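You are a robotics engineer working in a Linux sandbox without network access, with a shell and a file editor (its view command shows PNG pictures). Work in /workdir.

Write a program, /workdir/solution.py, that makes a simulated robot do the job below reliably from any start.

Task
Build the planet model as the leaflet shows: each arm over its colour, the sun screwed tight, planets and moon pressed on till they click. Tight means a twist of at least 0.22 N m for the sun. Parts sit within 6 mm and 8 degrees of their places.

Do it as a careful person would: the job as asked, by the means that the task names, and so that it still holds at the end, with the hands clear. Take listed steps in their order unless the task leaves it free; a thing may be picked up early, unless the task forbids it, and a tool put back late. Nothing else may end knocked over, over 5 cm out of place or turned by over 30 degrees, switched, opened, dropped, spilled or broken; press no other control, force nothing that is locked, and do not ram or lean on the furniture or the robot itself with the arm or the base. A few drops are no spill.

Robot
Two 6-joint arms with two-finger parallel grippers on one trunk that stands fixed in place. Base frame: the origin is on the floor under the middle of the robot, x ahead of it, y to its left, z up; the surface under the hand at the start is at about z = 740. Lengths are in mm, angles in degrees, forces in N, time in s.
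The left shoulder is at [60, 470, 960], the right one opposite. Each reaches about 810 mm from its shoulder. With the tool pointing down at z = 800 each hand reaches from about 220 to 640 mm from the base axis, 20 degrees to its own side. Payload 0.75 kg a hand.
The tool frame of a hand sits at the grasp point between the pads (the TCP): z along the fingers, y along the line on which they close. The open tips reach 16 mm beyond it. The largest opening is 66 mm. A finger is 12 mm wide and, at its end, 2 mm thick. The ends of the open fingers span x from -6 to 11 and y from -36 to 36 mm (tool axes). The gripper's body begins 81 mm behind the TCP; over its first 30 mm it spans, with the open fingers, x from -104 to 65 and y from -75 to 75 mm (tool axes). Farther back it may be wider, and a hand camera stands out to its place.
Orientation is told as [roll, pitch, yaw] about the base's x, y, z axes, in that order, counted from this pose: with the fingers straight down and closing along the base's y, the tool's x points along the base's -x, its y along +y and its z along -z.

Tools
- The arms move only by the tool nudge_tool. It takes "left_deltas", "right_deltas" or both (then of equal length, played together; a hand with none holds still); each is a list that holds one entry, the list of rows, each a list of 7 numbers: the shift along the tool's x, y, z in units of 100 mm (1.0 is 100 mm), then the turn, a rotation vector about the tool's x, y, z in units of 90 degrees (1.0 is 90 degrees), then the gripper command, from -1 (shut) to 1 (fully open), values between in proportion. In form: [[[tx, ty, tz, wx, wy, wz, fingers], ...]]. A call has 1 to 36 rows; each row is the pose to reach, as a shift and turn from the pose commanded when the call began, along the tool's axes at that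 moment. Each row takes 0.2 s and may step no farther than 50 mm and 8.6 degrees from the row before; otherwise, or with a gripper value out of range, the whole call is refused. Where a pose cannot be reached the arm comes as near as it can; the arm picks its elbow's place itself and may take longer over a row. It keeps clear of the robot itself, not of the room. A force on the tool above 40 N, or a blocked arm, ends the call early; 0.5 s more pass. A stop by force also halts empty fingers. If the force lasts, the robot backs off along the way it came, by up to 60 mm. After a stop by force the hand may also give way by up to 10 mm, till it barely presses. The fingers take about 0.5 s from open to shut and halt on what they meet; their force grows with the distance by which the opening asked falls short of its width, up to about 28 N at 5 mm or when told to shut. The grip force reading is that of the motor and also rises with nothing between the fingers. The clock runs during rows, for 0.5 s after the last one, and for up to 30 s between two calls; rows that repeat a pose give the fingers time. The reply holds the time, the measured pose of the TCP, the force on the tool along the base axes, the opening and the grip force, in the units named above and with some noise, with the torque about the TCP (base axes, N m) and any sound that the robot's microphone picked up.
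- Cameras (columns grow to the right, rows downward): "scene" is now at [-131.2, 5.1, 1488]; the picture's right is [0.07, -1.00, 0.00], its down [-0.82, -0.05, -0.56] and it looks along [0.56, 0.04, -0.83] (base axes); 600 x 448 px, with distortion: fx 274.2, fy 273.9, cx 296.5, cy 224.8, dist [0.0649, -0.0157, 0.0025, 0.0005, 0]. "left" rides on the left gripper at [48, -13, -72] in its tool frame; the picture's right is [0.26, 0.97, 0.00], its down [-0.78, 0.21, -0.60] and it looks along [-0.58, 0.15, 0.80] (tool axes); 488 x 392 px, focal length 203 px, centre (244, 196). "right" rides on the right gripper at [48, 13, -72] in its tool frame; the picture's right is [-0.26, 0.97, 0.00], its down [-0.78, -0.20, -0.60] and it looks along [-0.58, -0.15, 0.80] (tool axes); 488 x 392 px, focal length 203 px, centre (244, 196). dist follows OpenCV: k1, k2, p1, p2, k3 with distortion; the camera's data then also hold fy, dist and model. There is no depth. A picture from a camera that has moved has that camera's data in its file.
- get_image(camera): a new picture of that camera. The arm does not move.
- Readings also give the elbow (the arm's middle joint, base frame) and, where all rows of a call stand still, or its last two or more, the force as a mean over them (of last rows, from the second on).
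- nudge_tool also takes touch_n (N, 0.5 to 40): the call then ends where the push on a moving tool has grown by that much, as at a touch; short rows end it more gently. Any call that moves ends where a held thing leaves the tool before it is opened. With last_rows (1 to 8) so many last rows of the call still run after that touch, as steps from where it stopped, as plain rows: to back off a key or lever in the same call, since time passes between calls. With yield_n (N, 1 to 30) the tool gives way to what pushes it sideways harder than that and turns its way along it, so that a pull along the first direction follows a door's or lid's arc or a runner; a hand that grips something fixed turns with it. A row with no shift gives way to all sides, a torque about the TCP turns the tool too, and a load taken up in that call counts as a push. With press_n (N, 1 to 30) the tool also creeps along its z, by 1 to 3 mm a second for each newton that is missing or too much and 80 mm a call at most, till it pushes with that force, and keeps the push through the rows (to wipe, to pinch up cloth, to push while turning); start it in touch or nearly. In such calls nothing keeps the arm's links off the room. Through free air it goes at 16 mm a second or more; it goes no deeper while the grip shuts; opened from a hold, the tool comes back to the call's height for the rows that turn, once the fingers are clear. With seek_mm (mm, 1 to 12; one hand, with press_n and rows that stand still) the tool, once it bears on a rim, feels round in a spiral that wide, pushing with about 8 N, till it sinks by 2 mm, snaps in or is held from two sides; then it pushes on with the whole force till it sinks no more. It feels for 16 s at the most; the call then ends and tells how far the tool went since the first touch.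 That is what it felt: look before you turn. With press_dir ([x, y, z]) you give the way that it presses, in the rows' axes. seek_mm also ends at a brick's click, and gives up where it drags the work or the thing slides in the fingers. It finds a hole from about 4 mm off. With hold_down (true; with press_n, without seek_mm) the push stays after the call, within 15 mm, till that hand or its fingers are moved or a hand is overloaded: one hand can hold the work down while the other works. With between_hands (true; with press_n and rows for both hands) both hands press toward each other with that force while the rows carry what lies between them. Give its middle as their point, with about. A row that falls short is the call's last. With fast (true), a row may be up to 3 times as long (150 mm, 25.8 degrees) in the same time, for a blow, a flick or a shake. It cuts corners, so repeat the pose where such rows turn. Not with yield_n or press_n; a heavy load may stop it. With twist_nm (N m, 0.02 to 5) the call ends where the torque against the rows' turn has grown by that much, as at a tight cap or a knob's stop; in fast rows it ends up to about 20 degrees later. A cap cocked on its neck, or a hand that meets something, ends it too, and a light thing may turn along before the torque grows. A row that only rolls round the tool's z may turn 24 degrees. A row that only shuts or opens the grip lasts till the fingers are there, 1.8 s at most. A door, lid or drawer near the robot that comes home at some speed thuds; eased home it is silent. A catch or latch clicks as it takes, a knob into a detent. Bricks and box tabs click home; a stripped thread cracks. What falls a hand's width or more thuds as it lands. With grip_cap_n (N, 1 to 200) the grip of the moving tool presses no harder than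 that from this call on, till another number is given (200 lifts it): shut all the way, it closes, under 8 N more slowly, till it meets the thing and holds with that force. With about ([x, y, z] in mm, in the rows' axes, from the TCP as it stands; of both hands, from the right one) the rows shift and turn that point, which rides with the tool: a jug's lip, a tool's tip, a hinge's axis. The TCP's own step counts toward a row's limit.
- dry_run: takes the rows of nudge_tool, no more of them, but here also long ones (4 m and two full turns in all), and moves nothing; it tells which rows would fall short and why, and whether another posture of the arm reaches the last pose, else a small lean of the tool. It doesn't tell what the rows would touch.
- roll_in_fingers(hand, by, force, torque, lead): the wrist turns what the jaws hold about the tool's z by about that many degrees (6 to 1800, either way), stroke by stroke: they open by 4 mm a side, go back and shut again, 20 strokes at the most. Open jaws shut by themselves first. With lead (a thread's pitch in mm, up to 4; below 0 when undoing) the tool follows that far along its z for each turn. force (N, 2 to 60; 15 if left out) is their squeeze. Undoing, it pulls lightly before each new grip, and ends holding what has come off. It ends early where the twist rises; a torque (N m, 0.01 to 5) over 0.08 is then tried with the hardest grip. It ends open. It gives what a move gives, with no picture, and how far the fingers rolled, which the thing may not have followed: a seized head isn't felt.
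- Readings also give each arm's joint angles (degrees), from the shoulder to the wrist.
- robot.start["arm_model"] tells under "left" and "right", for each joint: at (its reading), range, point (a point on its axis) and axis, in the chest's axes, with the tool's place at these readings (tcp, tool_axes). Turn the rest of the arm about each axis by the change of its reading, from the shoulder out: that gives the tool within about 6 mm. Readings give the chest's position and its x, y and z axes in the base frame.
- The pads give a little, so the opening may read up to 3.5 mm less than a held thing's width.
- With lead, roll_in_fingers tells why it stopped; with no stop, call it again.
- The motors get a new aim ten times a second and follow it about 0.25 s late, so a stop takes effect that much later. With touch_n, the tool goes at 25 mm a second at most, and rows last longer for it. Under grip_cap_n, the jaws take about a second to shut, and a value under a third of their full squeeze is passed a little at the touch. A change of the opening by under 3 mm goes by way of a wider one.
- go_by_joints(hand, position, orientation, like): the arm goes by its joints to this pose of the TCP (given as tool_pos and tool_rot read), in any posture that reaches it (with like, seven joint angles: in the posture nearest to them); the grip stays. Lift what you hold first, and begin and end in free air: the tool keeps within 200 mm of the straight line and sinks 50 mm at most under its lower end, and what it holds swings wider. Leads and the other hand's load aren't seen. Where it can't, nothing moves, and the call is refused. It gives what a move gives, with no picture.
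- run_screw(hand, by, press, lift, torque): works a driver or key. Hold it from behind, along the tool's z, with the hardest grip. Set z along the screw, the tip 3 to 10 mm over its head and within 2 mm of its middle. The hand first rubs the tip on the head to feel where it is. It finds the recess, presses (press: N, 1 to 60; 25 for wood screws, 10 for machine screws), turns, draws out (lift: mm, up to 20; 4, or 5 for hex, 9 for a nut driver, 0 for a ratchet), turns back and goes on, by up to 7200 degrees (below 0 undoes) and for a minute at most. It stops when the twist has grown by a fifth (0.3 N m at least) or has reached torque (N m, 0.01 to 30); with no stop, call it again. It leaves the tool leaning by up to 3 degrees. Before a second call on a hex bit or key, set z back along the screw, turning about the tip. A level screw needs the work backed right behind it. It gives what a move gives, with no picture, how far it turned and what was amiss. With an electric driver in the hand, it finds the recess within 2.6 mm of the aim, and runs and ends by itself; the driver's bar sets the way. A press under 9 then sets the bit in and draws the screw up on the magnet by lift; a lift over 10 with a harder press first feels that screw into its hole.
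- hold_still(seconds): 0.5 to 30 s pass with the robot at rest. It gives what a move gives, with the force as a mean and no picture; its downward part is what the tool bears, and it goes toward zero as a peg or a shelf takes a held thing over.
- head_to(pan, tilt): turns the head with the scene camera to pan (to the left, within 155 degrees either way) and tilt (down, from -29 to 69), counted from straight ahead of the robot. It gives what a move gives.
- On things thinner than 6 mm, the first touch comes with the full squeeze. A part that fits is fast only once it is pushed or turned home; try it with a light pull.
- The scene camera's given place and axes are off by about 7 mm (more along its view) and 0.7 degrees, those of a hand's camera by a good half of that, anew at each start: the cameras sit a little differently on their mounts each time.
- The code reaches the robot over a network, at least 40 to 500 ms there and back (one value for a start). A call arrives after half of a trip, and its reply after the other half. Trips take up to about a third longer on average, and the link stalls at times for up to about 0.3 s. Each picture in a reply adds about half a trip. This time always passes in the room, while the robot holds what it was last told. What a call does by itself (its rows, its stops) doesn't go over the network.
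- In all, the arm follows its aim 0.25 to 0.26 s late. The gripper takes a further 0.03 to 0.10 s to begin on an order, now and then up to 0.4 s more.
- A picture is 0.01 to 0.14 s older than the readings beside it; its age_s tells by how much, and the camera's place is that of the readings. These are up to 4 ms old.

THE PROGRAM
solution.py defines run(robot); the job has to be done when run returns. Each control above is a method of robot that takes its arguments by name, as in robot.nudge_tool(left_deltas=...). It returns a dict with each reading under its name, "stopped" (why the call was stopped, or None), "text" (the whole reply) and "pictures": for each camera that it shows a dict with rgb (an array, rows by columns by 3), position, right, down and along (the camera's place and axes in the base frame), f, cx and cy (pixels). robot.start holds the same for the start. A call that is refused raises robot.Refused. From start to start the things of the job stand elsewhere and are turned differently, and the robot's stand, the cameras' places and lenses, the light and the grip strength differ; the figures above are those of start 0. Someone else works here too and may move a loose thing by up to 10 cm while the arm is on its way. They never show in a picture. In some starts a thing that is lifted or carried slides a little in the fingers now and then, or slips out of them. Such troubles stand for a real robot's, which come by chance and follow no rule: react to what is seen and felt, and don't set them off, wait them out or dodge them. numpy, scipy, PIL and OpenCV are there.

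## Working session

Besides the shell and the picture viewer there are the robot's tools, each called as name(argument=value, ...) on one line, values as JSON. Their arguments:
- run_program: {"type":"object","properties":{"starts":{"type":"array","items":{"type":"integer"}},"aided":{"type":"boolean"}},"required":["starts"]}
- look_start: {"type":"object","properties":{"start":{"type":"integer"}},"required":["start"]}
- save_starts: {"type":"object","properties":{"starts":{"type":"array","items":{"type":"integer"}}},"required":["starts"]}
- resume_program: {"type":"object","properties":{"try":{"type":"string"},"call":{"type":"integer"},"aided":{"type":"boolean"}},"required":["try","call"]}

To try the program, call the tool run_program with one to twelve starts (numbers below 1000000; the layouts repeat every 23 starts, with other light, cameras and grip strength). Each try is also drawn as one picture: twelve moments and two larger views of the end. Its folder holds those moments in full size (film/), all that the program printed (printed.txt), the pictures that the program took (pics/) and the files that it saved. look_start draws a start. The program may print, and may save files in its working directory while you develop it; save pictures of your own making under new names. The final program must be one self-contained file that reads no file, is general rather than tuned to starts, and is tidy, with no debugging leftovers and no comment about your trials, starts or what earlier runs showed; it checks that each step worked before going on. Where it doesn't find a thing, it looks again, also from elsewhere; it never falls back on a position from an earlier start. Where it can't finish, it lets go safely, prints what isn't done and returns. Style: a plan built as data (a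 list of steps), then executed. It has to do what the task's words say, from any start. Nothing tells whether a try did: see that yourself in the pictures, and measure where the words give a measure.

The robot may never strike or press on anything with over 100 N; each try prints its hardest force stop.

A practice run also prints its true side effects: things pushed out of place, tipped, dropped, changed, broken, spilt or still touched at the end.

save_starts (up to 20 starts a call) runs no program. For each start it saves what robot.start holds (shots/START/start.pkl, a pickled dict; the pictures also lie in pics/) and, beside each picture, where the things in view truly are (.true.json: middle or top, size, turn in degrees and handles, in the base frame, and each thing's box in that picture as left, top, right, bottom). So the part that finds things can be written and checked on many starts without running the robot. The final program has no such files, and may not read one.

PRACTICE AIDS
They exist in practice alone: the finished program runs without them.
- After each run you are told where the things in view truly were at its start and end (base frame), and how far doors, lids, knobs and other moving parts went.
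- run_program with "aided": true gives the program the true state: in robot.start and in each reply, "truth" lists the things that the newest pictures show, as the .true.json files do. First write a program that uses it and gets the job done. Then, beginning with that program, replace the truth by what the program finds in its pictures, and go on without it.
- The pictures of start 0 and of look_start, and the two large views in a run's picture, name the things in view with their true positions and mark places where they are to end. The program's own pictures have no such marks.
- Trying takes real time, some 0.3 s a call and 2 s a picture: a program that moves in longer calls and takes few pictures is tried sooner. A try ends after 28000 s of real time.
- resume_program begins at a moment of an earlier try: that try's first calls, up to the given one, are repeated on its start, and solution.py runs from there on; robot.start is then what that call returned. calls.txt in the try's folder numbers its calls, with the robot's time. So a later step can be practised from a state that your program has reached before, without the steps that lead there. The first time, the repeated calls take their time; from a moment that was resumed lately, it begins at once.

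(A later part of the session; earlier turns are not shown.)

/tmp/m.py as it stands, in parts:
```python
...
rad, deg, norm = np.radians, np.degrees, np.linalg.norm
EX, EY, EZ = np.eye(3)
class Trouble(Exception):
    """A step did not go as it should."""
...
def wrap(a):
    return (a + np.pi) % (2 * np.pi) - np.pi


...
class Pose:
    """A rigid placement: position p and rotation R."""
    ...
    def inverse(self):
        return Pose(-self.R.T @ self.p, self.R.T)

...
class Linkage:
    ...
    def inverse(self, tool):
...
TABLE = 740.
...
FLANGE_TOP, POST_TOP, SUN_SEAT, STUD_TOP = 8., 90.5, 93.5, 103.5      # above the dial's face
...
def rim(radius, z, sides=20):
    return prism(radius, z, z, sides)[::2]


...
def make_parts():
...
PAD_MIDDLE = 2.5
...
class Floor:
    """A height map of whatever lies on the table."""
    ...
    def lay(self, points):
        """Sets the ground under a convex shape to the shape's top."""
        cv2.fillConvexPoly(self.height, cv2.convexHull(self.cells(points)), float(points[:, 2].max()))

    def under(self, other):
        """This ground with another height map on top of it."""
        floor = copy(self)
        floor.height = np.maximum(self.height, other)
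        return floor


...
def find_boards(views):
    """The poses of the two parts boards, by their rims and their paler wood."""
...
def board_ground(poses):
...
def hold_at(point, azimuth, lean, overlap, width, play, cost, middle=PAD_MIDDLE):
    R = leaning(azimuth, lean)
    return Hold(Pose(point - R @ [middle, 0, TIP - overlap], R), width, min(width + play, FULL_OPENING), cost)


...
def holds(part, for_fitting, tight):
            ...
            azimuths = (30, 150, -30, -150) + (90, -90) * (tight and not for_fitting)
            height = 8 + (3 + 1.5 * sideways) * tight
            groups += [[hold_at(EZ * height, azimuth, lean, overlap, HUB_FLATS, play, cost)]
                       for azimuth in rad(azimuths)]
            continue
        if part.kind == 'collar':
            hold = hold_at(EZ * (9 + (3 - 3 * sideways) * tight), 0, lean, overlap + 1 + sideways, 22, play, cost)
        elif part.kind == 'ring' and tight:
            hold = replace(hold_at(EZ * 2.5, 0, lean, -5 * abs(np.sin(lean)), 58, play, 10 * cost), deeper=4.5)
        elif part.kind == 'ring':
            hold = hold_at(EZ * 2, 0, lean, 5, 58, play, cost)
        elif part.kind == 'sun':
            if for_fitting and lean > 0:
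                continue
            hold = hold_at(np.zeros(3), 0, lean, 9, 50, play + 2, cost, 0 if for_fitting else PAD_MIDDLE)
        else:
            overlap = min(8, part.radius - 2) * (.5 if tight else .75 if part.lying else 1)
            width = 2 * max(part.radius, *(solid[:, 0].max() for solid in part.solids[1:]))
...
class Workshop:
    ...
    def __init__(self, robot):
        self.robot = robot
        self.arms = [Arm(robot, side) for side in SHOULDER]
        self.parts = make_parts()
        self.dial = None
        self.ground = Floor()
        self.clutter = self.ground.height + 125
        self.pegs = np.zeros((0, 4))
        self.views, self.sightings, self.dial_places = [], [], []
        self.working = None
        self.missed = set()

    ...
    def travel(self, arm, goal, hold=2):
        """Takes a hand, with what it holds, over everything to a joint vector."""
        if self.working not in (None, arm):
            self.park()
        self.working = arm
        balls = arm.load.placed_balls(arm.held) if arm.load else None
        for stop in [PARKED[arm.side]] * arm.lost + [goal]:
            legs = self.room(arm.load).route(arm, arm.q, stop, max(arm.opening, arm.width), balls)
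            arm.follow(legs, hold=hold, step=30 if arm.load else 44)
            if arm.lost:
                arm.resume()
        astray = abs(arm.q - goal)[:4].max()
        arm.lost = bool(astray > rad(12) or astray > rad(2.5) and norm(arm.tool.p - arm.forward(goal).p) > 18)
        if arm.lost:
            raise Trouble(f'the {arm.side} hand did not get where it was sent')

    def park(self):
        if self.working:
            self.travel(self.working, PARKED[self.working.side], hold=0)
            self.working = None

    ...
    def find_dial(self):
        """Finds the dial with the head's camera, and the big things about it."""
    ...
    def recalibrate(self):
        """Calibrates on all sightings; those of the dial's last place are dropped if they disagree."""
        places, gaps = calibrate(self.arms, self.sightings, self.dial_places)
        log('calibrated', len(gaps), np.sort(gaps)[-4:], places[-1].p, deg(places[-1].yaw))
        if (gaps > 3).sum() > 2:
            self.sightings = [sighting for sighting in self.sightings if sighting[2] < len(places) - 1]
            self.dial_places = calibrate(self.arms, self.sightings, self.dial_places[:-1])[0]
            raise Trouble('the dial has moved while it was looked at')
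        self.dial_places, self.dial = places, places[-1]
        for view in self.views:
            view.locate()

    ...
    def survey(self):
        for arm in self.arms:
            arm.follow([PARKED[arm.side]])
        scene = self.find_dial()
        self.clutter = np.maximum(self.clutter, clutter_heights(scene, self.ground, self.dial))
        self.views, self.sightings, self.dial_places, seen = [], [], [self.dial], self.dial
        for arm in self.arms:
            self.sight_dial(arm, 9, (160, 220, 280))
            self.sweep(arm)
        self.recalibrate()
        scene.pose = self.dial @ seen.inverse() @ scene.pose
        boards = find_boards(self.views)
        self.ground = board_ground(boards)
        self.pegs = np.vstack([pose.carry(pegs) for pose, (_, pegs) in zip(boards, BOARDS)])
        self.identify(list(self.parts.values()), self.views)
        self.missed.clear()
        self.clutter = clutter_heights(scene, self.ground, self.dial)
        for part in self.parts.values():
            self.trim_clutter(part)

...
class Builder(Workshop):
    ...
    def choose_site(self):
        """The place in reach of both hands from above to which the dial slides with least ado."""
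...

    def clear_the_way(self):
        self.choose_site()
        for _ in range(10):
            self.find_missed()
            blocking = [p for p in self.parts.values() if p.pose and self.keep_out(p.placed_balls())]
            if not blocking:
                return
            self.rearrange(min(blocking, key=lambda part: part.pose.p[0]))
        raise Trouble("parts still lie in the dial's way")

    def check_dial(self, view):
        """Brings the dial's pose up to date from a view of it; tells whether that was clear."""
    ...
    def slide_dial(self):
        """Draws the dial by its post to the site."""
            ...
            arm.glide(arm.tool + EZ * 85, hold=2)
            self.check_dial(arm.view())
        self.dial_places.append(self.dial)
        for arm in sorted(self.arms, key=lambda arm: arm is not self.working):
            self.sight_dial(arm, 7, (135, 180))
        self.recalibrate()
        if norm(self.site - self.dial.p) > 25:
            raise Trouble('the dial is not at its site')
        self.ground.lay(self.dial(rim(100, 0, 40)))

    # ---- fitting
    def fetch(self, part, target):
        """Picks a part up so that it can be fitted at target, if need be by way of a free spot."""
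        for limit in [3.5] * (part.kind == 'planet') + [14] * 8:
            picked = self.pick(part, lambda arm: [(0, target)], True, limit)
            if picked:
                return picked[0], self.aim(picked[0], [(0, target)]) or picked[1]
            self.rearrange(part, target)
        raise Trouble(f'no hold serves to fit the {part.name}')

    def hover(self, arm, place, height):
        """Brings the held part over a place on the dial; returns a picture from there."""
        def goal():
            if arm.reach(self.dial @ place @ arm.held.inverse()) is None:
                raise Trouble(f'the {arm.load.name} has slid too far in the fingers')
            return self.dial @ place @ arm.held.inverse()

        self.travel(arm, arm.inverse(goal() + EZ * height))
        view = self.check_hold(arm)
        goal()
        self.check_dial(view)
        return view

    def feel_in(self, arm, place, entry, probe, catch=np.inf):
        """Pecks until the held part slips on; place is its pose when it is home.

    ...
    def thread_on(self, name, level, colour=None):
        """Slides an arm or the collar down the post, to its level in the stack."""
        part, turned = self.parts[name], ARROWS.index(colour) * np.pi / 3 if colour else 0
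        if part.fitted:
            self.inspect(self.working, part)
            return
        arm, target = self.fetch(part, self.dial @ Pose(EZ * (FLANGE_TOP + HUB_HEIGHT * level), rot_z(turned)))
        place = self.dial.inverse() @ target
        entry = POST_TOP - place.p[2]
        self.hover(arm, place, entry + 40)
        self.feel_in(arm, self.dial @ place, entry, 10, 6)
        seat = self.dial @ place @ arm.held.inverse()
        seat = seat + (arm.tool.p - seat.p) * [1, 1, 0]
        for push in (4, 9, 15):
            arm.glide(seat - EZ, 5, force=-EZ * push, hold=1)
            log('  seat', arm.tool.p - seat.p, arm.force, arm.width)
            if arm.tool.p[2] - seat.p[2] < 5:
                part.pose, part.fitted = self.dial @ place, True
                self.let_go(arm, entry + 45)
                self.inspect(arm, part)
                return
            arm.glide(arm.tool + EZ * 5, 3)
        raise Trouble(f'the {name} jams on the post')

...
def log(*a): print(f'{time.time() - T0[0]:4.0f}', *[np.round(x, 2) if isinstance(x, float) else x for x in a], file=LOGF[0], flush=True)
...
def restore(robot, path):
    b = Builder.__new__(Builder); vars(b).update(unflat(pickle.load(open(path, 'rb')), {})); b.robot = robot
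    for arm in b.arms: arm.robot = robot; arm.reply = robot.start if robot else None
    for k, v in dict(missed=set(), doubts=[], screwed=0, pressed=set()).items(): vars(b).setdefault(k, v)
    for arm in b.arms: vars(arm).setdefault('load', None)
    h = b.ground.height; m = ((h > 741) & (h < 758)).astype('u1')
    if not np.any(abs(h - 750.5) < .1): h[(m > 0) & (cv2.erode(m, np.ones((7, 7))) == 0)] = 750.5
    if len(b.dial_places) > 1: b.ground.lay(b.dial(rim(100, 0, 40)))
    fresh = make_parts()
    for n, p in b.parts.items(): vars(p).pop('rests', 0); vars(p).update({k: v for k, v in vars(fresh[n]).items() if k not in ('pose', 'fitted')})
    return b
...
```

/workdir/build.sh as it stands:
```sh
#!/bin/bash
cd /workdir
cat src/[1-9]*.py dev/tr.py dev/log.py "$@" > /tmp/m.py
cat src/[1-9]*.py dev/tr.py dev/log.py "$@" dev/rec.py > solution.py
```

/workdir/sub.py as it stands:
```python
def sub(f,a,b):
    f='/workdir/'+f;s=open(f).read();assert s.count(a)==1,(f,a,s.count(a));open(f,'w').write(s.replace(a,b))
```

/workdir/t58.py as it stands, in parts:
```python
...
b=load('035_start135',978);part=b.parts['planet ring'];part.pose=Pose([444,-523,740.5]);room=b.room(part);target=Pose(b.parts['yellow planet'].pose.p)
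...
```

```bash
cd /workdir; cat src/55_sight.py; cat sub.py
```

```text
# ------------------------------------------------------------ seeing a part
# A paint is a few clusters of (redness, warmth, brightness): their middles, then their spreads.

PAINTS = {
    'wood': [(.121, .45, 4.8, .024, .05, .22), (.149, .52, 4.4, .023, .06, .35)],
    'yellow': [(-.048, .80, 4.9, .035, .12, .23), (-.114, 1.16, 4.4, .042, .15, .40)],
    'orange': [(.273, .60, 4.7, .034, .10, .23), (.270, .77, 4.5, .033, .08, .30),
               (.317, .94, 4.0, .052, .15, .31)],
    'red': [(.827, .53, 3.9, .132, .12, .34), (.729, .27, 4.5, .150, .06, .24)],
    'blue': [(-.065, -.03, 4.5, .177, .19, .46), (-.198, -.32, 4.4, .080, .06, .31)],
    'green': [(-.387, .44, 4.7, .070, .06, .25), (-.333, .57, 4.2, .160, .09, .31)],
    'grey': [(.096, .26, 4.2, .026, .07, .30), (.058, .12, 4.7, .018, .04, .26)],
    'white': [(.060, .19, 5.1, .017, .04, .24), (.079, .32, 4.5, .026, .06, .25)],
    'cream': [(.041, .35, 5.1, .015, .04, .25)],
    'brass': [(.020, .85, 4.5, .053, .11, .40), (.012, 1.46, 3.6, .055, .20, .23)],
    'gold': [(-.126, 1.46, 4.5, .098, .37, .42), (-.405, 2.32, 4.2, .100, .24, .25)],
    'night': [(.063, -.18, 4.2, .028, .08, .21)],
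}
TRAITS = np.array([[1, 0, 1 / 3], [-1.35, 1, 1 / 3], [.35, -1, 1 / 3]], 'f4')
CLUSTERS = np.vstack(list(PAINTS.values()))
CLUSTER_PAINT = np.array([name for name, clusters in PAINTS.items() for _ in clusters])
LOOK_ALIKE = ({'grey', 'white', 'cream'}, {'yellow', 'brass', 'gold'})


def likeness(rgb, paint):
    """From -1 for what is surely not this paint to 1 for what surely is."""
    traits = np.log(rgb + 6) @ TRAITS
    middles, weights = CLUSTERS[:, :3], 1 / (2.6 * CLUSTERS[:, 3:] ** 2)
    density = (np.concatenate([traits, -traits * traits], -1) @ np.c_[2 * weights * middles, weights].T.astype('f4')
               - ((weights * middles ** 2).sum(1) + np.log(CLUSTERS[:, 3:]).sum(1)).astype('f4'))
    kin = next((group for group in LOOK_ALIKE if paint in group), {paint})
    handicap = np.array([99 if name in kin else 2 * (name != 'wood') for name in CLUSTER_PAINT], 'f4')
    other = np.maximum((density - handicap).max(-1), -1)
    return np.tanh((density[..., CLUSTER_PAINT == paint].max(-1) - other) / 3)


def silhouettes(view, solids, pose):
    """For each solid in front of the camera: the corners of its outline, in space and in the picture."""
    eye, shapes = pose.inverse()(view.pose.p), []
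    for solid in solids:
        if np.isscalar(solid):
            near = min(solid / norm(eye), .9)
            solid = rim(solid * np.sqrt(1 - near ** 2), solid * near, 40) @ aligning(EZ, unit(eye)).T
        local = view.pose.inverse()(pose(solid))
        if local[:, 2].min() > 12:
            uv = local[:, :2] / local[:, 2:] * view.focal + view.centre
            order = cv2.convexHull(uv.astype('f4'), returnPoints=False)[:, 0]
            shapes.append((solid[order], uv[order], local[order, 2]))
    return shapes


def outline(view, part, pose):
    """Visible points of a part's outline: their places on it, outward normals, and which rim its bore."""
    shapes = silhouettes(view, part.solids, pose)
    bored = part.hole is not None and pose.inverse()(view.pose.p)[2] > part.hole[0, 2] + 20
    bores = silhouettes(view, [part.hole], pose) if bored else []
    rows = [np.zeros((0, 6))]
    for k, (corners, uv, depth) in enumerate(shapes + bores):
        sides = np.roll(uv, -1, 0) - uv
        lengths = norm(sides, axis=1)
        ends = np.cumsum(lengths)
        at = np.linspace(0, ends[-1], int(np.clip(ends[-1] / 2.5, 8, 70)), endpoint=False)
        i = np.minimum(np.searchsorted(ends, at, 'right'), len(uv) - 1)
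        j, share = (i + 1) % len(uv), 1 - (ends[i] - at) / np.maximum(lengths[i], 1e-6)
        spots = uv[i] + sides[i] * share[:, None]
        share = share * depth[i] / (share * depth[i] + (1 - share) * depth[j])
        points = corners[i] + (corners[j] - corners[i]) * share[:, None]
        keep, bore = view.shows(pose(points)), k >= len(shapes)
        for other in shapes[:k] + shapes[k + 1:] if not bore else []:
            normals = unit(np.roll(other[1], -1, 0) - other[1])[:, ::-1] * [1, -1]
            keep &= ((spots[:, None] - other[1]) * normals).sum(2).max(1) > 1.5
        normals = unit(sides[i])[:, ::-1] * ([-1, 1] if bore else [1, -1])
        rows.append(np.c_[points, normals, np.full(len(at), bore)][keep])
    rows = np.vstack(rows)
    return rows[:, :3], rows[:, 3:5], rows[:, 5] > 0


def own_colours(view, part, pose):
    """A likeness learnt from what the picture shows on the part and round about it."""
    mask = np.zeros(view.free.shape, 'u1')
    for solids, value in ((part.solids, 1), ([part.hole] * (part.kind == 'ring'), 0)):
        for _, uv, _ in silhouettes(view, solids, pose):
            cv2.fillConvexPoly(mask, (uv * 8).astype('i4'), value, shift=3)
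    inside, outside = (cv2.distanceTransform(area, cv2.DIST_L2, 3) for area in (mask, 1 - mask))
    samples = [np.log(view.raw[area & (view.free > 0)] * view.gain + 8)
               for area in ((inside > 2.5) & (inside < 12), (outside > 4) & (outside < 14))]
    if min(map(len, samples)) < 20:
        return None
    trees = [KDTree(colours[::1 + len(colours) // 400] @ TRAITS * [3, 2, 1]) for colours in samples]

    def judge(rgb):
        own, other = (tree.query(np.log(rgb + 8) @ TRAITS * [3, 2, 1], 12)[0].mean(-1) for tree in trees)
        return np.tanh(np.log((other + .03) / (own + .03)))
    return judge


def trace_part(view, part, pose, reach, judge):
    """Looks for the part's edge within reach (mm) of its outline: points, normals, offsets, success."""
    points, normals, bore = outline(view, part, pose)
    if not len(points):
        return points, normals, np.zeros(0), bore
    width = np.clip(round(reach * view.focal[0] / norm(pose.p - view.pose.p)), 2, 14)
    steps, row = np.arange(-width - 3, width + 3.01, .5), np.arange(len(points))[:, None]
    lines = view.project(pose(points))[:, None] + normals[:, None] * steps[:, None]
    strip = sum(view.colours(lines + normals[:, None, ::-1] * [k, -k]) for k in (-.8, 0, .8)) / 3
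    level = judge(strip) if judge else likeness(strip, part.paint)
    level = np.where(bore[:, None], 3 * np.log(strip.sum(2) + 20), level)
    level[sample(view.free, lines, cv2.INTER_NEAREST) == 0] = np.nan
    step = sum(level[:, 6 - k:-6 - k] - level[:, 6 + k:len(steps) - 6 + k] for k in (2, 4, 6)) / 3
    step = np.nan_to_num(step) * (1 - .3 * (steps[6:-6] / width) ** 2)
    window = step.argmax(1)[:, None] + np.arange(3, 10)
    sharp = (norm(strip[row, window + 1] - strip[row, window - 1], axis=2) + 1e-3) ** 4
    return points, normals, (sharp * steps[window]).sum(1) / sharp.sum(1), step.max(1) > .6


OUTLINE_BIAS = .4       # pixels by which a whole outline may seem wider or narrower than it is


def refit(part, pose, views, spread, reaches=(7, 4, 2, 1.2), judge=None, axes=np.eye(3)):
    """Fits a part's pose to its outline; spread tells how far it may shift along the axes, and turn.

    Returns the pose and the share of its visible outline that agrees with the pictures.
    """
    scale, start = np.r_[spread[:3], rad(spread[3:])], pose
    x, agreement = np.zeros(6), 0

    def placed(x):
        return Pose(start.p + axes @ (x * scale)[:3], turn((x * scale)[3:]) @ start.R)

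    for reach in reaches:
        slopes, gaps, count = [], [], 12
        for view in views:
            points, normals, offsets, good = trace_part(view, part, pose, reach, judge)
            here = view.project(pose(points[good]))
            slopes.append(np.transpose([((view.project(placed(x + d / 100)(points[good])) - here)
                                         * normals[good]).sum(1) * 100 for d in np.eye(6)]))
            gaps.append(offsets[good])
            count += len(points)
        if sum(map(len, gaps)) < 8:
            return start, 0
        gaps, change = np.concatenate(gaps), np.zeros(7)
        slopes = np.c_[np.vstack(slopes), np.full(len(gaps), OUTLINE_BIAS)]
        for size in np.geomspace(2 * reach, .5 + reach / 6, 6):
            weighted = slopes.T / (1 + ((gaps - slopes @ change) / size) ** 2) ** 2 * 40 / (40 + len(gaps))
            change = np.linalg.solve(weighted @ slopes + np.eye(7), weighted @ gaps - np.r_[x, 0])
        x = x + change[:6]
        pose, agreement = placed(x), (abs(gaps - slopes @ change) < 1.1).sum() / count
    return pose, agreement


def fit_held(part, held, view, doubt):
    """Fits a part in the fingers, in the tool's frame: where it was, or where it has slid to.

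    It may be turned by about doubt degrees.  One picture tells little of how far away it is.
    """
    view, fall = view.riding(view.tool), aligning(EZ, unit(view.tool.R[2] * [-1, 0, -1]))
    fits, ray = [], aligning(EZ, unit(held.p - view.pose.p))
    for pose in (held, refit(part, held, [view], [2, .5, 5, doubt, 10, doubt], (8, 6, 4, 2), None, fall)[0]):
        for _ in range(2):
            pose, merit = refit(part, pose, [view], [1.5, .8, .25, doubt, 1 + doubt, doubt], (3, 2, 1.2),
                                own_colours(view, part, pose), ray)
        fits.append((pose, merit))
    pose, merit = fits[int(fits[1][1] > fits[0][1] + .08)]
    if part.banded and merit > .3:
        axis = band_axis(part, pose.p, [view])
        if abs(axis @ pose.R[:, 2]) < np.cos(rad(2.5)):
            pose = Pose(pose.p, aligning(pose.R[:, 2], axis * np.sign(axis @ pose.R[:, 2])) @ pose.R)
    return pose, merit


def pin_edges(view, top):
    """Points on the outline of a pin's rod, stud and flange, and the outline's direction there."""
    across = unit(np.cross(top - view.pose.p, EZ))
    rows = [(side * radius, 0, z, 0, 0, 1) for side in (-1, 1)
            for radius, heights in ((2.9, np.arange(-45, -13, 1.5)), (2, np.arange(-5, -1, .7))) for z in heights]
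    rows += [(x, y, -STUD - 1.2 * (y < 0), -y, x, 0) for x, y, _ in rim(4.6, 0, 30) if y < 0 or abs(x) > 2.3]
    rows = np.reshape(rows, (-1, 2, 3)) @ [across, np.cross(EZ, across), EZ]
    return top + rows[:, 0], rows[:, 1]


def find_pin(views, top, reach):
    """Where the top of a bright metal pin is, and how well its edges stand out from what is near."""
    def strength(shifts):
        total = 0
        for view in views:
            points, along = pin_edges(view, top)
            across = .6 * unit(view.project(points + along / 10) - view.project(points))[:, ::-1] * [1, -1]
            uv = view.project(points + shifts[:, None])
            step = norm(np.log(view.colours(uv + across) + 20) - np.log(view.colours(uv - across) + 20), axis=2)
            total += np.tanh(step / .25) @ view.shows(points) / len(points)
        return total / len(views)

    coarse = table_grid(-reach, reach + .1, -reach, reach + .1, .5, 0).reshape(-1, 3)
    about = strength(coarse)
    fine = coarse[about.argmax()] + np.mgrid[-1:1.1:.2, -1:1.1:.2, -1:1.1:.25].reshape(3, -1).T
    close = strength(fine) - .02 * fine[:, 2] ** 2
    return top + fine[close.argmax()], close.max() - np.median(about)


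WORK_AREA = (220, 880, -660, 660)


def best_views(views, part, pose, count=4):
    """The views that show the most of a part, from nearest."""
    points = pose(np.vstack([part.spots, rim(part.radius, 0, 8)]))
    merits = np.array([view.shows(points).mean() ** 2 / norm(pose.p - view.pose.p) for view in views])
    return [views[i] for i in np.argsort(-merits)[:count] if merits[i] > .45 * merits.max() > 0]


def overhead(views, grid, measure):
    """The mean of measure(view, pixels) over a level grid, the nearer views counting more."""
    total, weights = np.zeros(grid.shape[:2], 'f4'), np.full(grid.shape[:2], .03, 'f4')
    for view in views:
        coarse = grid[::8, ::8]
        rows, columns = np.nonzero(view.shows(coarse) & (norm(coarse - view.pose.p, axis=2) < 460))
        if len(rows):
            patch = np.s_[8 * rows.min():8 * rows.max() + 8, 8 * columns.min():8 * columns.max() + 8]
            distance = norm(grid[patch] - view.pose.p, axis=2)
            weight = view.shows(grid[patch]) * (view.pose.p[2] - grid[0, 0, 2]) * 200 ** 2 / distance ** 3
            total[patch] += weight * measure(view, view.project(grid[patch]))
            weights[patch] += weight
    return total / weights


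def best_matches(evidence, grid, stencils, count):
    """The best places and yaws for some stencils, given as (yaw, picture) and centred on the origin."""
    scores = np.array([cv2.filter2D(evidence, -1, stencil, borderType=cv2.BORDER_REPLICATE)
                       for _, stencil in stencils])
    score, found = scores.max(0), []
    for _ in range(count):
        at = np.unravel_index(score.argmax(), score.shape)
        found.append(Pose(grid[at], rot_z(stencils[scores[(..., *at)].argmax()][0])))
        score[norm(grid - grid[at], axis=2) < 14] = -9
    return found


def footprint(part, yaw):
    """A stencil of 2 mm cells: plus on the part as seen from above, minus on a band about it."""
    shapes = [rim(part.radius, 0)] if part.foot else [solid @ rot_z(yaw).T for solid in part.solids]
    half = int(max(norm(shape[:, :2], axis=1).max() for shape in shapes) / 2) + 12
    inside = np.zeros((2 * half + 1,) * 2, 'u1')
    for shape in shapes:
        cv2.fillConvexPoly(inside, cv2.convexHull(np.round(shape[:, :2] / 2 + half).astype('i4')), 1)
    away = 2 * cv2.distanceTransform(1 - inside, cv2.DIST_L2, 5)
    band = (away > 2 + part.radius / 4) & (away < 7 + part.radius / 2)
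    if part.kind == 'ring':
        cv2.circle(inside, (half, half), 8, 0, -1)
    return (inside / inside.sum() - band / band.sum()).astype('f4')


def guesses(part, views, area, ground, taken):
    """Likely poses of a part in an area of the table, away from the balls that are taken."""
    height = {'arm': 7, 'collar': 11, 'ring': 17}.get(part.kind, part.foot)
    grid = table_grid(*area, 2, TABLE + height)
    grid[ground(grid) > TABLE + RING_STAND + 2] += EZ * FACE
    evidence = overhead(views, grid, lambda view, uv: likeness(view.colours(uv), part.paint) + 1)
    for x, y, _, radius in taken:
        at = np.round((np.array([x, y]) - grid[0, 0, :2]) / 2).astype(int)
        cv2.circle(evidence, at.tolist(), int(radius / 2 + 2), 0, -1)
    yaws = rad(np.arange(0, 360, 4)) if part.kind == 'arm' else [0]
    found = best_matches(evidence, grid, [(yaw, footprint(part, yaw)) for yaw in yaws], 5)
    return [pose - EZ * {'arm': 4, 'collar': 8, 'ring': 2}.get(part.kind, 0) for pose in found]


def band_axis(part, centre, views):
    """The axis of a banded ball, up to its sign: the direction that is square to all the bands."""
    disc, bands = table_grid(-.8, .81, -.8, .81, .04, 0), []
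    depth = np.sqrt(np.maximum(1 - (disc ** 2).sum(2), 0))
    for view in views:
        points = centre + part.radius * (disc + EZ * depth[..., None]) @ aligning(EZ, unit(view.pose.p - centre)).T
        red, green, _ = np.log(view.colours(view.project(points)) + 6).transpose(2, 0, 1)
        paling, steps = np.gradient(cv2.GaussianBlur(green - red, (0, 0), .7)), np.gradient(points, axis=(0, 1))
        along = steps[1] * paling[0][..., None] - steps[0] * paling[1][..., None]
        bands.append(along[cv2.erode((view.shows(points) & (depth > .55)).astype('u1'), np.ones((3, 3))) > 0])
    bands, weights = np.vstack(bands), 1
    for _ in range(6):
        axis = np.linalg.eigh(bands.T * weights @ bands)[1][:, 0]
        weights = 1 / (1 + (unit(bands) @ axis / .2) ** 2)
    return axis


def painted(view, part, pose):
    """How much of a ball's paint shows where its socket and ledge would stick out, in pixels."""
    mask = np.zeros(view.free.shape, 'u1')
    for solids, value in ((part.solids[1:], 1), (part.solids[:1], 0)):
        for _, uv, _ in silhouettes(view, solids, pose):
            cv2.fillConvexPoly(mask, (uv * 8).astype('i4'), value, shift=3)
    return likeness(view.raw[(mask & view.free) > 0] * view.gain, part.paint).sum()


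def ball_turns(part, centre, views):
    """Likely rotations of a ball, by its bands or by where its socket shows: (rotation, doubt, bonus)."""
    def gain(R):
        return sum(painted(view, part, Pose(centre, R)) for view in views)

    if part.banded:
        axis = band_axis(part, centre, views)
        groups = [([aligning(EZ, EZ if way[2] > .99 else way)], 0, .04 * (way[2] < -.2)) for way in (axis, -axis)]
    else:
        loose = [rot_y(tilt) for tilt in np.arange(Pose(R=part.rests[0]).tilt + .3, np.pi, .3)]
        groups = [([rot_z(yaw) @ R for yaw in rad(np.arange(0, 360, step)) for R in tilts], doubt, cost)
                  for tilts, step, doubt, cost in ((part.rests, 10, 1.5, 0), (loose, 20, 8, .05))]
    upright = gain(np.eye(3))
    for rotations, doubt, cost in groups:
        R = max(rotations, key=gain)
        yield R, doubt, .03 * np.tanh((gain(R) - upright) / 20 - 1) * (R[2, 2] < 1) - cost


def other_poses(part, pose, views, ground):
    """Other ways in which a part that was fitted at a pose may rest: (pose, doubt of its tilt, bonus)."""
    middle = EZ * (0 if part.foot else part.hole[0, 2] / 2)

    def resting(R, centre=pose(middle)):
        height = np.median(ground(centre + rim(part.radius / 2, 0, 8))) - part.bottom(Pose(-R @ middle, R))
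        ray = sum(unit(view.pose.p - centre) for view in views)
        return Pose(centre + ray * np.clip((height - centre[2]) / ray[2], -20, 20) - R @ middle, R)

    upright = resting(rot_z(pose.yaw))
    if not part.banded and (pose.tilt > .05 or abs(upright.p[2] - pose.p[2]) > 3):
        yield upright, 0, 0
    if part.foot:
        for R, doubt, bonus in ball_turns(part, pose.p, views):
            yield resting(R), doubt, bonus
            if part.radius < 9 and doubt < 2:
                yield resting(rot_z(np.pi) @ R, pose.p - SOCKET * R[:, 2]), doubt, bonus
    else:
        yield pose, 8, -.08
        for yaw, R in product([pose.yaw] if part.kind == 'arm' else rad(np.arange(0, 360, 45)), part.rests):
            yield resting(rot_z(yaw) @ R), 2, -.05


def examine(part, guess, views, ground, rise=5.):
    """Fits a part that rests on the ground, about rise off a guess; returns its pose and how well it fits."""
    def judged(pose, merit):
        floors, bottom = ground(pose.p + rim(part.radius / 2, 0, 8)), part.bottom(pose)
        slack = 2 + (part.kind == 'ring') * RING_STAND * (pose.tilt > .1)
        return pose, merit - np.clip(.03 * (max(floors.min() - bottom, bottom - floors.max()) - slack), 0, .3)

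    views, shift = best_views(views, part, guess), [10, 10, rise]
    if not views:
        return guess, 0
    yawing = 8 * (part.kind == 'arm' or guess.tilt > .3)
    first = pose, merit = judged(*refit(part, guess, views, shift + [0, 0, yawing], (9, 6, 4, 2, 1.2)))
    if merit > .1:
        merit *= not part.banded
        for other, doubt, bonus in other_poses(part, first[0], views, ground):
            turning = [doubt, doubt, 15 if doubt or part.kind == 'arm' else 0]
            other, fit = judged(*refit(part, other, views, shift + turning, (6, 4, 2, 1.2)))
            if fit + bonus > merit:
                pose, merit = other, fit + bonus
            if merit > .85:
                break
    if part.kind != 'arm':
        pose = Pose(pose.p, aligning(guess.R[:, 2], pose.R[:, 2]) @ guess.R)
    return pose, merit


def find_boards(views):
    """The poses of the two parts boards, by their rims and their paler wood."""
    def ridges(view, uv):
        light = np.log(view.colours(uv).sum(2) + 20)
        return np.minimum(abs(cv2.GaussianBlur(light, (0, 0), .7) - cv2.GaussianBlur(light, (0, 0), 2.5)), .06)

    grid, poses = table_grid(*WORK_AREA, 2, TABLE + BOARD), []
    evidence, cells = overhead(views, grid, ridges), table_grid(-160, 161, -160, 161, 2, 0)
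    for (size, _), side in zip(BOARDS, (1, -1)):
        stencils = []
        for yaw in rad(np.arange(-10, 10.1)):
            out = (abs(cells @ rot_z(yaw))[..., :2] - size).max(2)
            edge, beside = abs(out + 2) < 5, (abs(out + 2) > 8) & (abs(out + 2) < 16)
            stencils.append((yaw, (edge / edge.sum() - beside / beside.sum()).astype('f4')))
        poses += best_matches(evidence * (side * grid[..., 1] > 0), grid, stencils, 1)
    return [pose - EZ * BOARD for pose in poses]


def board_ground(poses):
    ground = Floor()
    for pose, ((x, y), _) in zip(poses, BOARDS):
        for grown, height in ((1, BOARD_RIM), (-7, BOARD)):
            ground.lay(pose(box((-x - grown, x + grown), (-y - grown, y + grown), (height,))))
    ground.lay(poses[1](rim(16, RING_STAND)))
    return ground
def sub(f,a,b):
    f='/workdir/'+f;s=open(f).read();assert s.count(a)==1,(f,a,s.count(a));open(f,'w').write(s.replace(a,b))
```

```bash
cd /workdir; cat src/30_view.py; cat t57.py; cat t58.py; cat sim.py | head -120
```

```text
# ----------------------------------------------------------------- pictures

TABLE = 740.
WOOD = np.array([170., 125, 75])


class View:
    """A picture with its camera; colours are scaled so that the table looks alike in all."""

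    def __init__(self, picture, arm=None):
        self.arm, self.read = arm, arm and arm.q - arm.offset
        self.focal = np.array([picture['f'], picture.get('fy', picture['f'])], float)
        self.centre = np.array([picture['cx'], picture['cy']], float)
        self.dist = picture.get('dist')
        self.pose = read_camera(picture)
        self.width = arm.width if arm else None
        self.locate()
        self.raw = np.asarray(picture['rgb'])
        woods = arm.woods if arm else []
        if len(woods) < 20:
            woods.append(self.wood_colour())
        self.gain = (WOOD / np.median(woods, 0)).astype('f4')

    def colours(self, uv, how=cv2.INTER_LINEAR):
        return sample(self.raw, uv, how) * self.gain

    def riding(self, frame):
        """This view with its camera told in another frame."""
        view = copy(self)
        view.pose = frame.inverse() @ self.pose
        return view

    def shows(self, points):
        uv = self.project(points)
        u, v = np.moveaxis(np.where(self.inside(uv)[..., None], uv, 0).astype(int), -1, 0)
        return (u > 0) & (self.free[v, u] > 0) & ((points - self.pose.p) @ self.pose.R[:, 2] > 15)

    def locate(self):
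        if self.arm:
            self.tool = self.arm.forward(self.read + self.arm.offset)
            self.pose = self.tool @ self.arm.mount

    def project(self, points, pose=None):
        pose = pose or self.pose
        local = (points - pose.p) @ pose.R
        xy = np.clip(local[..., :2] / np.maximum(local[..., 2:], 1), -2, 2)
        if self.dist is not None:
            k1, k2, p1, p2, _ = self.dist
            x, y, r2 = xy[..., :1], xy[..., 1:], np.minimum((xy * xy).sum(-1, keepdims=True), 3)
            xy = xy * (1 + k1 * r2 + k2 * r2 * r2) + np.concatenate(
                [2 * p1 * x * y + p2 * (r2 + 2 * x * x), p1 * (r2 + 2 * y * y) + 2 * p2 * x * y], -1)
        return xy * self.focal + self.centre

    def inside(self, uv, margin=2):
        return np.all((uv >= margin) & (uv < np.array(self.raw.shape[1::-1]) - margin), -1)

    def wood_colour(self):
        uv = self.project(table_grid(230, 760, -600, 600, 8)).reshape(-1, 2)
        u, v = uv[self.inside(uv)].astype(int).T
        seen = self.raw[v, u].astype(float) + 1
        seen = seen[(seen[:, 0] > 1.35 * seen[:, 2]) & (seen[:, 0] > seen[:, 1]) & (seen[:, 0] > 60)]
        return np.median(seen, 0) if len(seen) > 30 else WOOD

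    @cached_property
    def free(self):
        """The pixels that the hand's own fingers do not cover."""
        mask = np.ones(self.raw.shape[:2], 'u1')
        for points in finger_points(FINGER_OUTLINE, self.width) if self.arm else ():
            local = self.arm.mount.inverse()(points)
            local = local[local[:, 2] > 6]
            outline = cv2.convexHull((local[:, :2] / local[:, 2:] * self.focal + self.centre).astype('i4'))
            cv2.fillConvexPoly(mask, outline, 0)
        return cv2.erode(mask, np.ones((3, 3)), iterations=2)

    def bare_wood(self):
        red, green, blue = np.log(cv2.GaussianBlur(self.raw * self.gain, (0, 0), 1) + 2).transpose(2, 0, 1)
        warm = green - blue
        wood = (warm > .27) & (warm < .95) & (abs(red - green - .6 * warm) < .13) & (green > np.log(35))
        return cv2.morphologyEx(wood.astype('u1'), cv2.MORPH_OPEN, np.ones((5, 5))) > 0


def table_grid(x0, x1, y0, y1, step, z=TABLE):
    x, y = np.meshgrid(np.arange(x0, x1, step), np.arange(y0, y1, step))
    return np.dstack([x, y, np.full(x.shape, z)])


def sample(image, uv, how=cv2.INTER_LINEAR):
    return cv2.remap(image, uv[..., 0].astype('f4'), uv[..., 1].astype('f4'), how)


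# ----------------------------------------------------------------- the dial
# Its frame lies in the middle of its face, with x along the green arrow.

FACE = 20.5
ARROWS = ('green', 'yellow', 'red', 'grey', 'orange', 'blue')
ARROW_COLOURS = np.array([[90., 170, 100], [230, 190, 50], [200, 50, 45],
                          [130, 130, 135], [225, 130, 60], [50, 100, 190]])
FACE_COLOUR = np.array([50., 52, 80])
ARROW_SHAPE = np.array([[81.6, 0, 0], [35.7, 11.25, 0], [45.6, 0, 0], [35.7, -11.25, 0]])


def arrow_edges():
    """Points on the arrows' outlines, with their outward normals and the arrow's number."""
    spans = (np.linspace(.2, .9, 10), np.linspace(.3, .7, 3), np.linspace(.3, .7, 3), np.linspace(.1, .8, 10))
    edges = [(a + (b - a) * s, np.cross(unit(b - a), EZ))
             for a, b, span in zip(ARROW_SHAPE, np.roll(ARROW_SHAPE, -1, 0), spans) for s in span]
    turned = np.concatenate([np.array(edges) @ rot_z(k * np.pi / 3).T for k in range(6)])
    return turned[:, 0], turned[:, 1], np.repeat(np.arange(6), len(edges))


EDGE_POINTS, EDGE_NORMALS, EDGE_ARROW = arrow_edges()


def spot_dial(view, middle, radius, yaws):
    """Rough pose of the dial near a place, by matching its face; and how well it matches."""
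    def opponents(rgb):
        return np.dstack([rgb[..., 0] - rgb[..., 2], rgb[..., 1] - rgb[..., 0]])

    corner, size = np.array(middle[:2]) - radius - 100, 2 * radius + 200
    grid = table_grid(corner[0], corner[0] + size, corner[1], corner[1] + size, 2, TABLE + FACE)
    flat = opponents(view.colours(view.project(grid)))
    best = (-1, None)
    for yaw in yaws:
        face = np.tile(WOOD.astype('f4'), (100, 100, 1))
        cv2.circle(face, (50, 50), 48, FACE_COLOUR.tolist(), -1)
        for k, colour in enumerate(ARROW_COLOURS):
            shape = (ARROW_SHAPE @ rot_z(yaw + k * np.pi / 3).T)[:, :2] / 2 + 50
            cv2.fillPoly(face, [(shape * 8).astype('i4')], colour.tolist(), shift=3)
        _, score, _, at = cv2.minMaxLoc(cv2.matchTemplate(flat, opponents(face), cv2.TM_CCOEFF_NORMED))
        if score > best[0]:
            best = (score, Pose([*(corner + 100 + 2 * np.array(at)), TABLE + FACE], rot_z(yaw)))
    return best[1], best[0]


def trace_arrows(view, dial, width):
    """Finds the arrows' edges within width pixels of where this dial pose puts them."""
    uv = view.project(dial(EDGE_POINTS))
    along = unit(view.project(dial(EDGE_POINTS + np.cross(EZ, EDGE_NORMALS) * .1)) - uv)
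    out = view.project(dial(EDGE_POINTS + EDGE_NORMALS * .1)) - uv
    out = unit(out - along * (out * along).sum(1, keepdims=True))
    steps = np.arange(-width - 1, width + 1.01, .5)
    strip = view.colours(uv[:, None] + out[:, None] * steps[:, None], cv2.INTER_CUBIC)
    contrast = ARROW_COLOURS[EDGE_ARROW] - FACE_COLOUR
    level = np.einsum('ijk,ik->ij', strip, contrast / (contrast ** 2).sum(1, keepdims=True))
    fall = level[:, :-2] - level[:, 2:]
    fall = fall[:, :-2] / 4 + fall[:, 1:-1] / 2 + fall[:, 2:] / 4
    i, row = np.clip(fall.argmax(1), 1, fall.shape[1] - 2), np.arange(len(uv))
    a, b, c = fall[row, i - 1], fall[row, i], fall[row, i + 1]
    shift = steps[i + 2] + .5 * np.clip(.5 * (a - c) / (a - 2 * b + c - 1e-9), -1, 1)
    found = uv + out * shift[:, None]
    beyond = view.colours((found + 3 * out)[:, None])[:, 0]
    good = (b > .08) & (beyond[:, 2] > beyond[:, 0]) & view.inside(uv, 4)
    return found, out, good


def fit_dial(view, dial, level):
    """Fits the dial to its arrows' edges; returns the pose and how many edge points agree."""
    free = [0, 1, 5] if level else list(range(6))
    for width in (10, 6, 3, 2, 2):
        found, out, good = trace_arrows(view, dial, width)
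        if good.sum() < 15:
            return dial, 0

        def moved(x):
            change = np.zeros(6)
            change[free] = x[1:]
            return Pose(dial.p + change[:3], turn(change[3:] / 100) @ dial.R)

        def misfit(x):
            gaps = ((view.project(moved(x)(EDGE_POINTS)) - found) * out).sum(1)[good] + x[0]
            return np.r_[gaps, 3 * x[0], x[1:] * (.1 if width > 6 else .001)]

        fit = least_squares(misfit, np.zeros(len(free) + 1), loss='cauchy', f_scale=width / 6)
        dial = moved(fit.x)
    return dial, int((abs(fit.fun[:good.sum()]) < .6).sum())


def calibrate(arms, sightings, dials):
    """Fits the arms' joint offsets, camera mounts and bases, and the dial's places, to the sightings.

    A sighting is (view, the dial's pose in the camera, which of the dial's places).
    Returns the places and how far off each sighting is.
    """
    def unpack(x):
        for arm, y in zip(arms, x[:34].reshape(2, 17)):
            arm.offset = rad(y[:6])
            arm.mount = Pose(arm.given_mount.p + y[6:9], arm.given_mount.R @ turn(rad(y[9:12])))
            arm.base = Pose(arm.nominal.base.p + y[12:15], turn(rad([*y[15:], 0])))
        return [Pose(dial.p + y[:3], rot_z(rad(y[3])) @ dial.R)
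                for dial, y in zip(dials, x[34:].reshape(-1, 4))]

    def misfit(x):
        places, gaps = unpack(x), []
        for view, seen, k in sightings:
            view.locate()
            dial = view.pose @ seen
            twist = dial.R @ places[k].R.T
            gaps += [(dial.p - places[k].p) / .4, deg((twist - twist.T)[[2, 0, 1], [1, 2, 0]] / 2) / .15]
        spread = [3, 2, 2, 4, 2, 3, 8, 8, 8, .6, .6, .6, 3, 3, 3, 1, 1] * 2 + [50, 50, .2, 20] * len(dials)
        return np.concatenate(gaps + [x / spread])

    fit = least_squares(misfit, np.zeros(34 + 4 * len(dials)), loss='soft_l1', f_scale=2)
    gaps = misfit(fit.x)[:6 * len(sightings)].reshape(-1, 6)
    return unpack(fit.x), .4 * norm(gaps[:, :3], axis=1)
# ideal stand-in: can a part that lies anywhere be brought into a hold for fitting?
import sys;from sim import *
def drag(b,part):
    arm=min(b.arms,key=lambda a:norm(a.base.p-part.pose.p));log('plan drag');part.pose=part.pose+unit((arm.base.p-part.pose.p)*[1,1,0])*45
m.Builder.draw_near=drag
kind=sys.argv[1]
for seed in eval(sys.argv[2]):
    rng=np.random.default_rng(seed);run=['034_start104','034_start107','034_start113','034_start115'][seed%4]
    ck=[l.split()[-1] for l in open(f'runs/{run}/log.txt') if 'step 2' in l][0]
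    R=Ideal(m,0);b=restore(R,f'runs/{run}/ck_{ck}.pkl');R.b=b;R.rng=rng;b.arms=[Arm(R,s) for s in SHOULDER];b.working=None
    for a in b.arms: a.follow([PARKED[a.side]]);a.view()
    part=rng.choice([p for p in b.parts.values() if p.kind==kind]);room=b.room(part);side=1 if kind in('arm','collar') else -1
    while 1:
        Q=rot_z(rng.uniform(0,7))@(part.rests[rng.integers(len(part.rests))] if part.rests else np.eye(3));p=np.array([rng.uniform(270,620),side*rng.uniform(-50,480),0]);g=b.ground(p)
        pose=Pose(p+EZ*(g-part.bottom(Pose(R=Q))),Q);balls=part.placed_balls(pose)
        if g<750 and np.all(room.floor(np.vstack([balls[:,:3],pose.p+rim(part.radius,0)]))<=g) and room.ball_gaps(balls)[1]>1: break
    part.pose=pose;out=io.StringIO();t=time.time();m.LOGF[0]=None
    home=b.dial@Pose(EZ*20,rot_z(ARROWS.index(part.paint)*np.pi/3)) if kind=='arm' else b.dial+EZ*80 if kind=='collar' else b.dial+EZ*135 if kind=='sun' else Pose(b.dial.p+[40,-60,127])
    with contextlib.redirect_stdout(out):
        try: b.fetch(part,home);res='ok'
        except Trouble as e: res=str(e)
    L=[l for l in out.getvalue().split('\n') if ' plan ' in l]
    print(seed,part.name,pose.p.round(),'top',round(deg(bearing(pose.R[:,2]))),f'{time.time()-t:.0f}s',res,[' '.join(re.findall(r'(?:left|right) \S+|lean \d+|drag',l))+('' if part.name in l or 'drag' in l else ' other') for l in L],flush=True)
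from t56 import *
b=load('035_start135',978);part=b.parts['planet ring'];part.pose=Pose([444,-523,740.5]);room=b.room(part);target=Pose(b.parts['yellow planet'].pose.p)
for arm in b.arms:
  for g in holds(part,True,True):
    c,h=cheapest((effort(arm,room,part.pose@h.tool,h.opening),h) for h in g)
    if c<np.inf: print(arm.side,round(deg(np.arccos(-h.tool.R[2,2]))),round(c,1),round(h.cost,1),best_target(arm,room,part,h,[(0,target)])[0])
# runs the plan on an ideal stand-in with perfect sight, to test the planning
import sys,time,pickle,json,glob,io,contextlib;sys.path[:0]=['/tmp','dev'];import m;from m import *;from fake import Fake
m.Arm.lead=lambda s,q:np.zeros((2,6))
m.examine=lambda part,guess,*a:(guess,.9);m.refit=lambda part,pose,*a:(pose,.9);m.fit_held=lambda part,held,*a:(held,.9)
m.find_pin=lambda v,top,r:(top,.5);m.Builder.check_dial=lambda s,v:True;m.Workshop.review=lambda s,v:v
m.Workshop.sight_dial=lambda *a:None;m.Workshop.recalibrate=lambda s:None
class Ideal(Fake):
    n=0
    def rep(s):
        r=Fake.rep(s)
        for a in s.b.arms:
            p=a.load;w=max(a.opening,(2*max(p.radius,*(x[:,0].max() for x in p.solids[1:])) if p and p.kind=='planet' else 2*p.radius if p else 50.6 if s.b.parts['sun'].fitted and norm(a.tool.p-s.b.parts['sun'].pose.p)<16 else 10 if norm((a.tool.p-s.b.dial.p)[:2])<20 else 0))
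            r[a.side+'_gripper_width']=w;r[a.side+'_torque']=[0,0,.5*(s.b.screwed>rad(1700))]
            if p and p.kind=='planet' and s.rng.random()<.15: r['heard']='snap'
            if not p and a.opening==0 and a is s.b.working and s.rng.random()<.2: r['heard']='snap'
        return r
m.Arm.give=lambda s,q,f:0
def setup(run,seed=0,lie=0.):
    d=glob.glob(f'runs/*start{run}')[-1] if isinstance(run,int) else 'runs/'+run;ck=min(glob.glob(d+'/ck_*.pkl'),key=lambda f:int(f.split('_')[-1][:-4]))
    R=Ideal(m,0);b=restore(R,ck);R.b=b;rng=R.rng=np.random.default_rng(seed+100*int(d.split('start')[1]));b.arms=[Arm(R,s) for s in SHOULDER];b.working=None
    for n,p in b.parts.items():
        if p.kind=='planet' and p.pose and (p.lying and seed or rng.random()<lie and b.ground(p.pose.p)==740):
            Q=p.rests[0];h=-p.bottom(Pose(R=Q));p.pose=Pose([*p.pose.p[:2],b.ground(p.pose.p)+h],rot_z(rng.uniform(0,7))@Q)
    for a in b.arms: a.follow([PARKED[a.side]]);a.view()
    return R,b
if __name__=='__main__':
    for layout in eval(sys.argv[1]):
      for seed in eval(sys.argv[2]):
        R,b=setup(layout,seed,float(sys.argv[3]));out=io.StringIO();t=time.time();m.LOGF[0]=None;m.checkpoint=lambda *a:None
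        lying={n:(p.pose.p.round().tolist(),round(deg(p.pose.yaw))) for n,p in b.parts.items() if p.pose and p.lying}
        with contextlib.redirect_stdout(out): m.run(R,b,1)
        L=out.getvalue().split('\n');open(f'v/sim_{layout}_{seed}.txt','w').write(out.getvalue())
        print(layout,seed,f'{time.time()-t:.0f}s robot {R.t:.0f}s picks',sum(' plan ' in l for l in L),'maxcost',max(float(re.search(r'(left|right) (\S+)',l)[2]) for l in L if ' plan ' in l),lying,sorted({l[:70] for l in L if l.startswith('While')}),L[-2][:60],flush=True)
```

```bash
cd /workdir; cat > /tmp/p.py <<'EOF'
from sub import sub
sub('src/60_holds.py',"""            hold = replace(hold_at(EZ * 2.5, 0, lean, -5 * abs(np.sin(lean)), 58, play, 10 * cost), deeper=4.5)
""","""            corner = 5 * np.clip(lean / .6, -1, 1)
            overlap = (abs(corner) - 5) * abs(np.tan(lean))
            hold = replace(hold_at(EZ * 2.5, 0, lean, overlap, 58, play, 6 * cost, PAD_MIDDLE + corner), deeper=4.5)
""")
sub('src/80_build.py',"""[3.5] * (part.kind == 'planet') + [14] * 8:""","""[3.5] * (part.kind == 'planet') + [14, 14, 14, 22, 22, 30, 30, 40]:""")
sub('src/70_shop.py',"""        self.ground = Floor()
        self.clutter""","""        self.ground = self.boards = Floor()     # with and without the dial, once that stands at its site
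        self.clutter""")
sub('src/70_shop.py',"""        if (gaps > 3).sum() > 2:""","""        if (gaps > 3).sum() > 2 or gaps.max() > 15:""")
sub('src/70_shop.py',"""        self.recalibrate()
        scene.pose = self.dial @ seen.inverse() @ scene.pose
        boards = find_boards(self.views)
        self.ground = board_ground(boards)
""","""        self.park()
        self.find_dial()
        log('dial again', self.dial.p - seen.p, deg(wrap(self.dial.yaw - seen.yaw)))
        if norm(self.dial.p - seen.p) > 8 or abs(wrap(self.dial.yaw - seen.yaw)) > rad(4):
            raise Trouble('the dial has moved while it was looked at')
        self.recalibrate()
        scene.pose = self.dial @ seen.inverse() @ scene.pose
        boards = find_boards(self.views)
        self.ground = self.boards = board_ground(boards)
""")
sub('src/80_build.py',"""    def clear_the_way(self):
        self.choose_site()
""","""    def clear_the_way(self):
        self.ground = self.boards
        self.choose_site()
""")
sub('src/80_build.py',"""        self.ground.lay(self.dial(rim(100, 0, 40)))
""","""        self.ground = self.boards.under(TABLE)
        self.ground.lay(self.dial(rim(100, 0, 40)))

    @property
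    def astray(self):
        \"\"\"Whether the dial, still bare, is away from its site.\"\"\"
        return norm(self.site - self.dial.p) > 30 and not any(part.fitted for part in self.parts.values())
""")
sub('src/80_build.py',"""        self.check_dial(view)
        return view
""","""        self.check_dial(view)
        if self.astray:
            raise Trouble('the dial has been moved')
        return view
""")
sub('src/80_build.py',"""            return
        arm, target = self.fetch(part, self.dial @ Pose(EZ * (FLANGE_TOP""","""            return
        if self.astray:
            self.clear_the_way()
            self.slide_dial()
        arm, target = self.fetch(part, self.dial @ Pose(EZ * (FLANGE_TOP""")
sub('dev/log.py',"""    fresh = make_parts()
""","""    if 'boards' not in vars(b): b.boards = b.ground.under(TABLE); b.boards.height[b.boards.height > 758] = TABLE
    fresh = make_parts()
""")
EOF
python3 /tmp/p.py; grep -n "field" src/*.py; ./build.sh; python3 dev/lint.py /tmp/m.py | grep -v "unused local"; python3 t58.py; time python3 sim.py "[92,96]" "range(1,2)" 0.4
```

```text
src/10_geometry.py:9:from dataclasses import dataclass, field, replace
unused globals ['_', 'field', 'heard', 'restore', 'run', 'truth_now']
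unused methods []
right 0 0.5 0.0 inf
right 4 0.6 0.1 inf
right 8 0.7 0.2 inf
right 11 0.9 0.5 inf
right 15 1.0 0.8 inf
right 19 1.2 1.3 inf
right 23 1.3 1.9 inf
right 26 1.5 2.6 inf
right 30 1.6 3.4 inf
right 34 1.8 4.2 inf
right 38 1.9 5.2 inf
right 41 2.0 6.3 0.638089187307432
right 45 2.0 7.6 0.7840444759745574
right 49 2.1 8.9 1.009139915346105
right 52 2.2 10.3 1.2345610825513091
right 56 2.5 11.8 1.5568214005328262
92 1 10s robot 1045s picks 20 maxcost 5.2 {'yellow planet': ([377.0, -198.0, 758.0], 40)} [] The planet model is built.
96 1 12s robot 1022s picks 20 maxcost 20.4 {'orange planet': ([343.0, -289.0, 760.0], 21), 'red planet': ([336.0, 90.0, 748.0], 62), 'green planet': ([509.0, -97.0, 750.0], 88), 'white moon': ([479.0, -426.0, 746.0], -14)} [] The planet model is built.
real	0m23.501s
user	0m23.334s
sys	0m0.118s
```

```bash
cd /workdir; sed -i 's/dataclass, field, replace/dataclass, replace/' src/10_geometry.py; ./build.sh; cp -r src /tmp/src_036; df -h /workdir | tail -1; du -sh runs
```

```text
/dev/vda        252G  7.1G   75G   9% /
5.4G	runs
```

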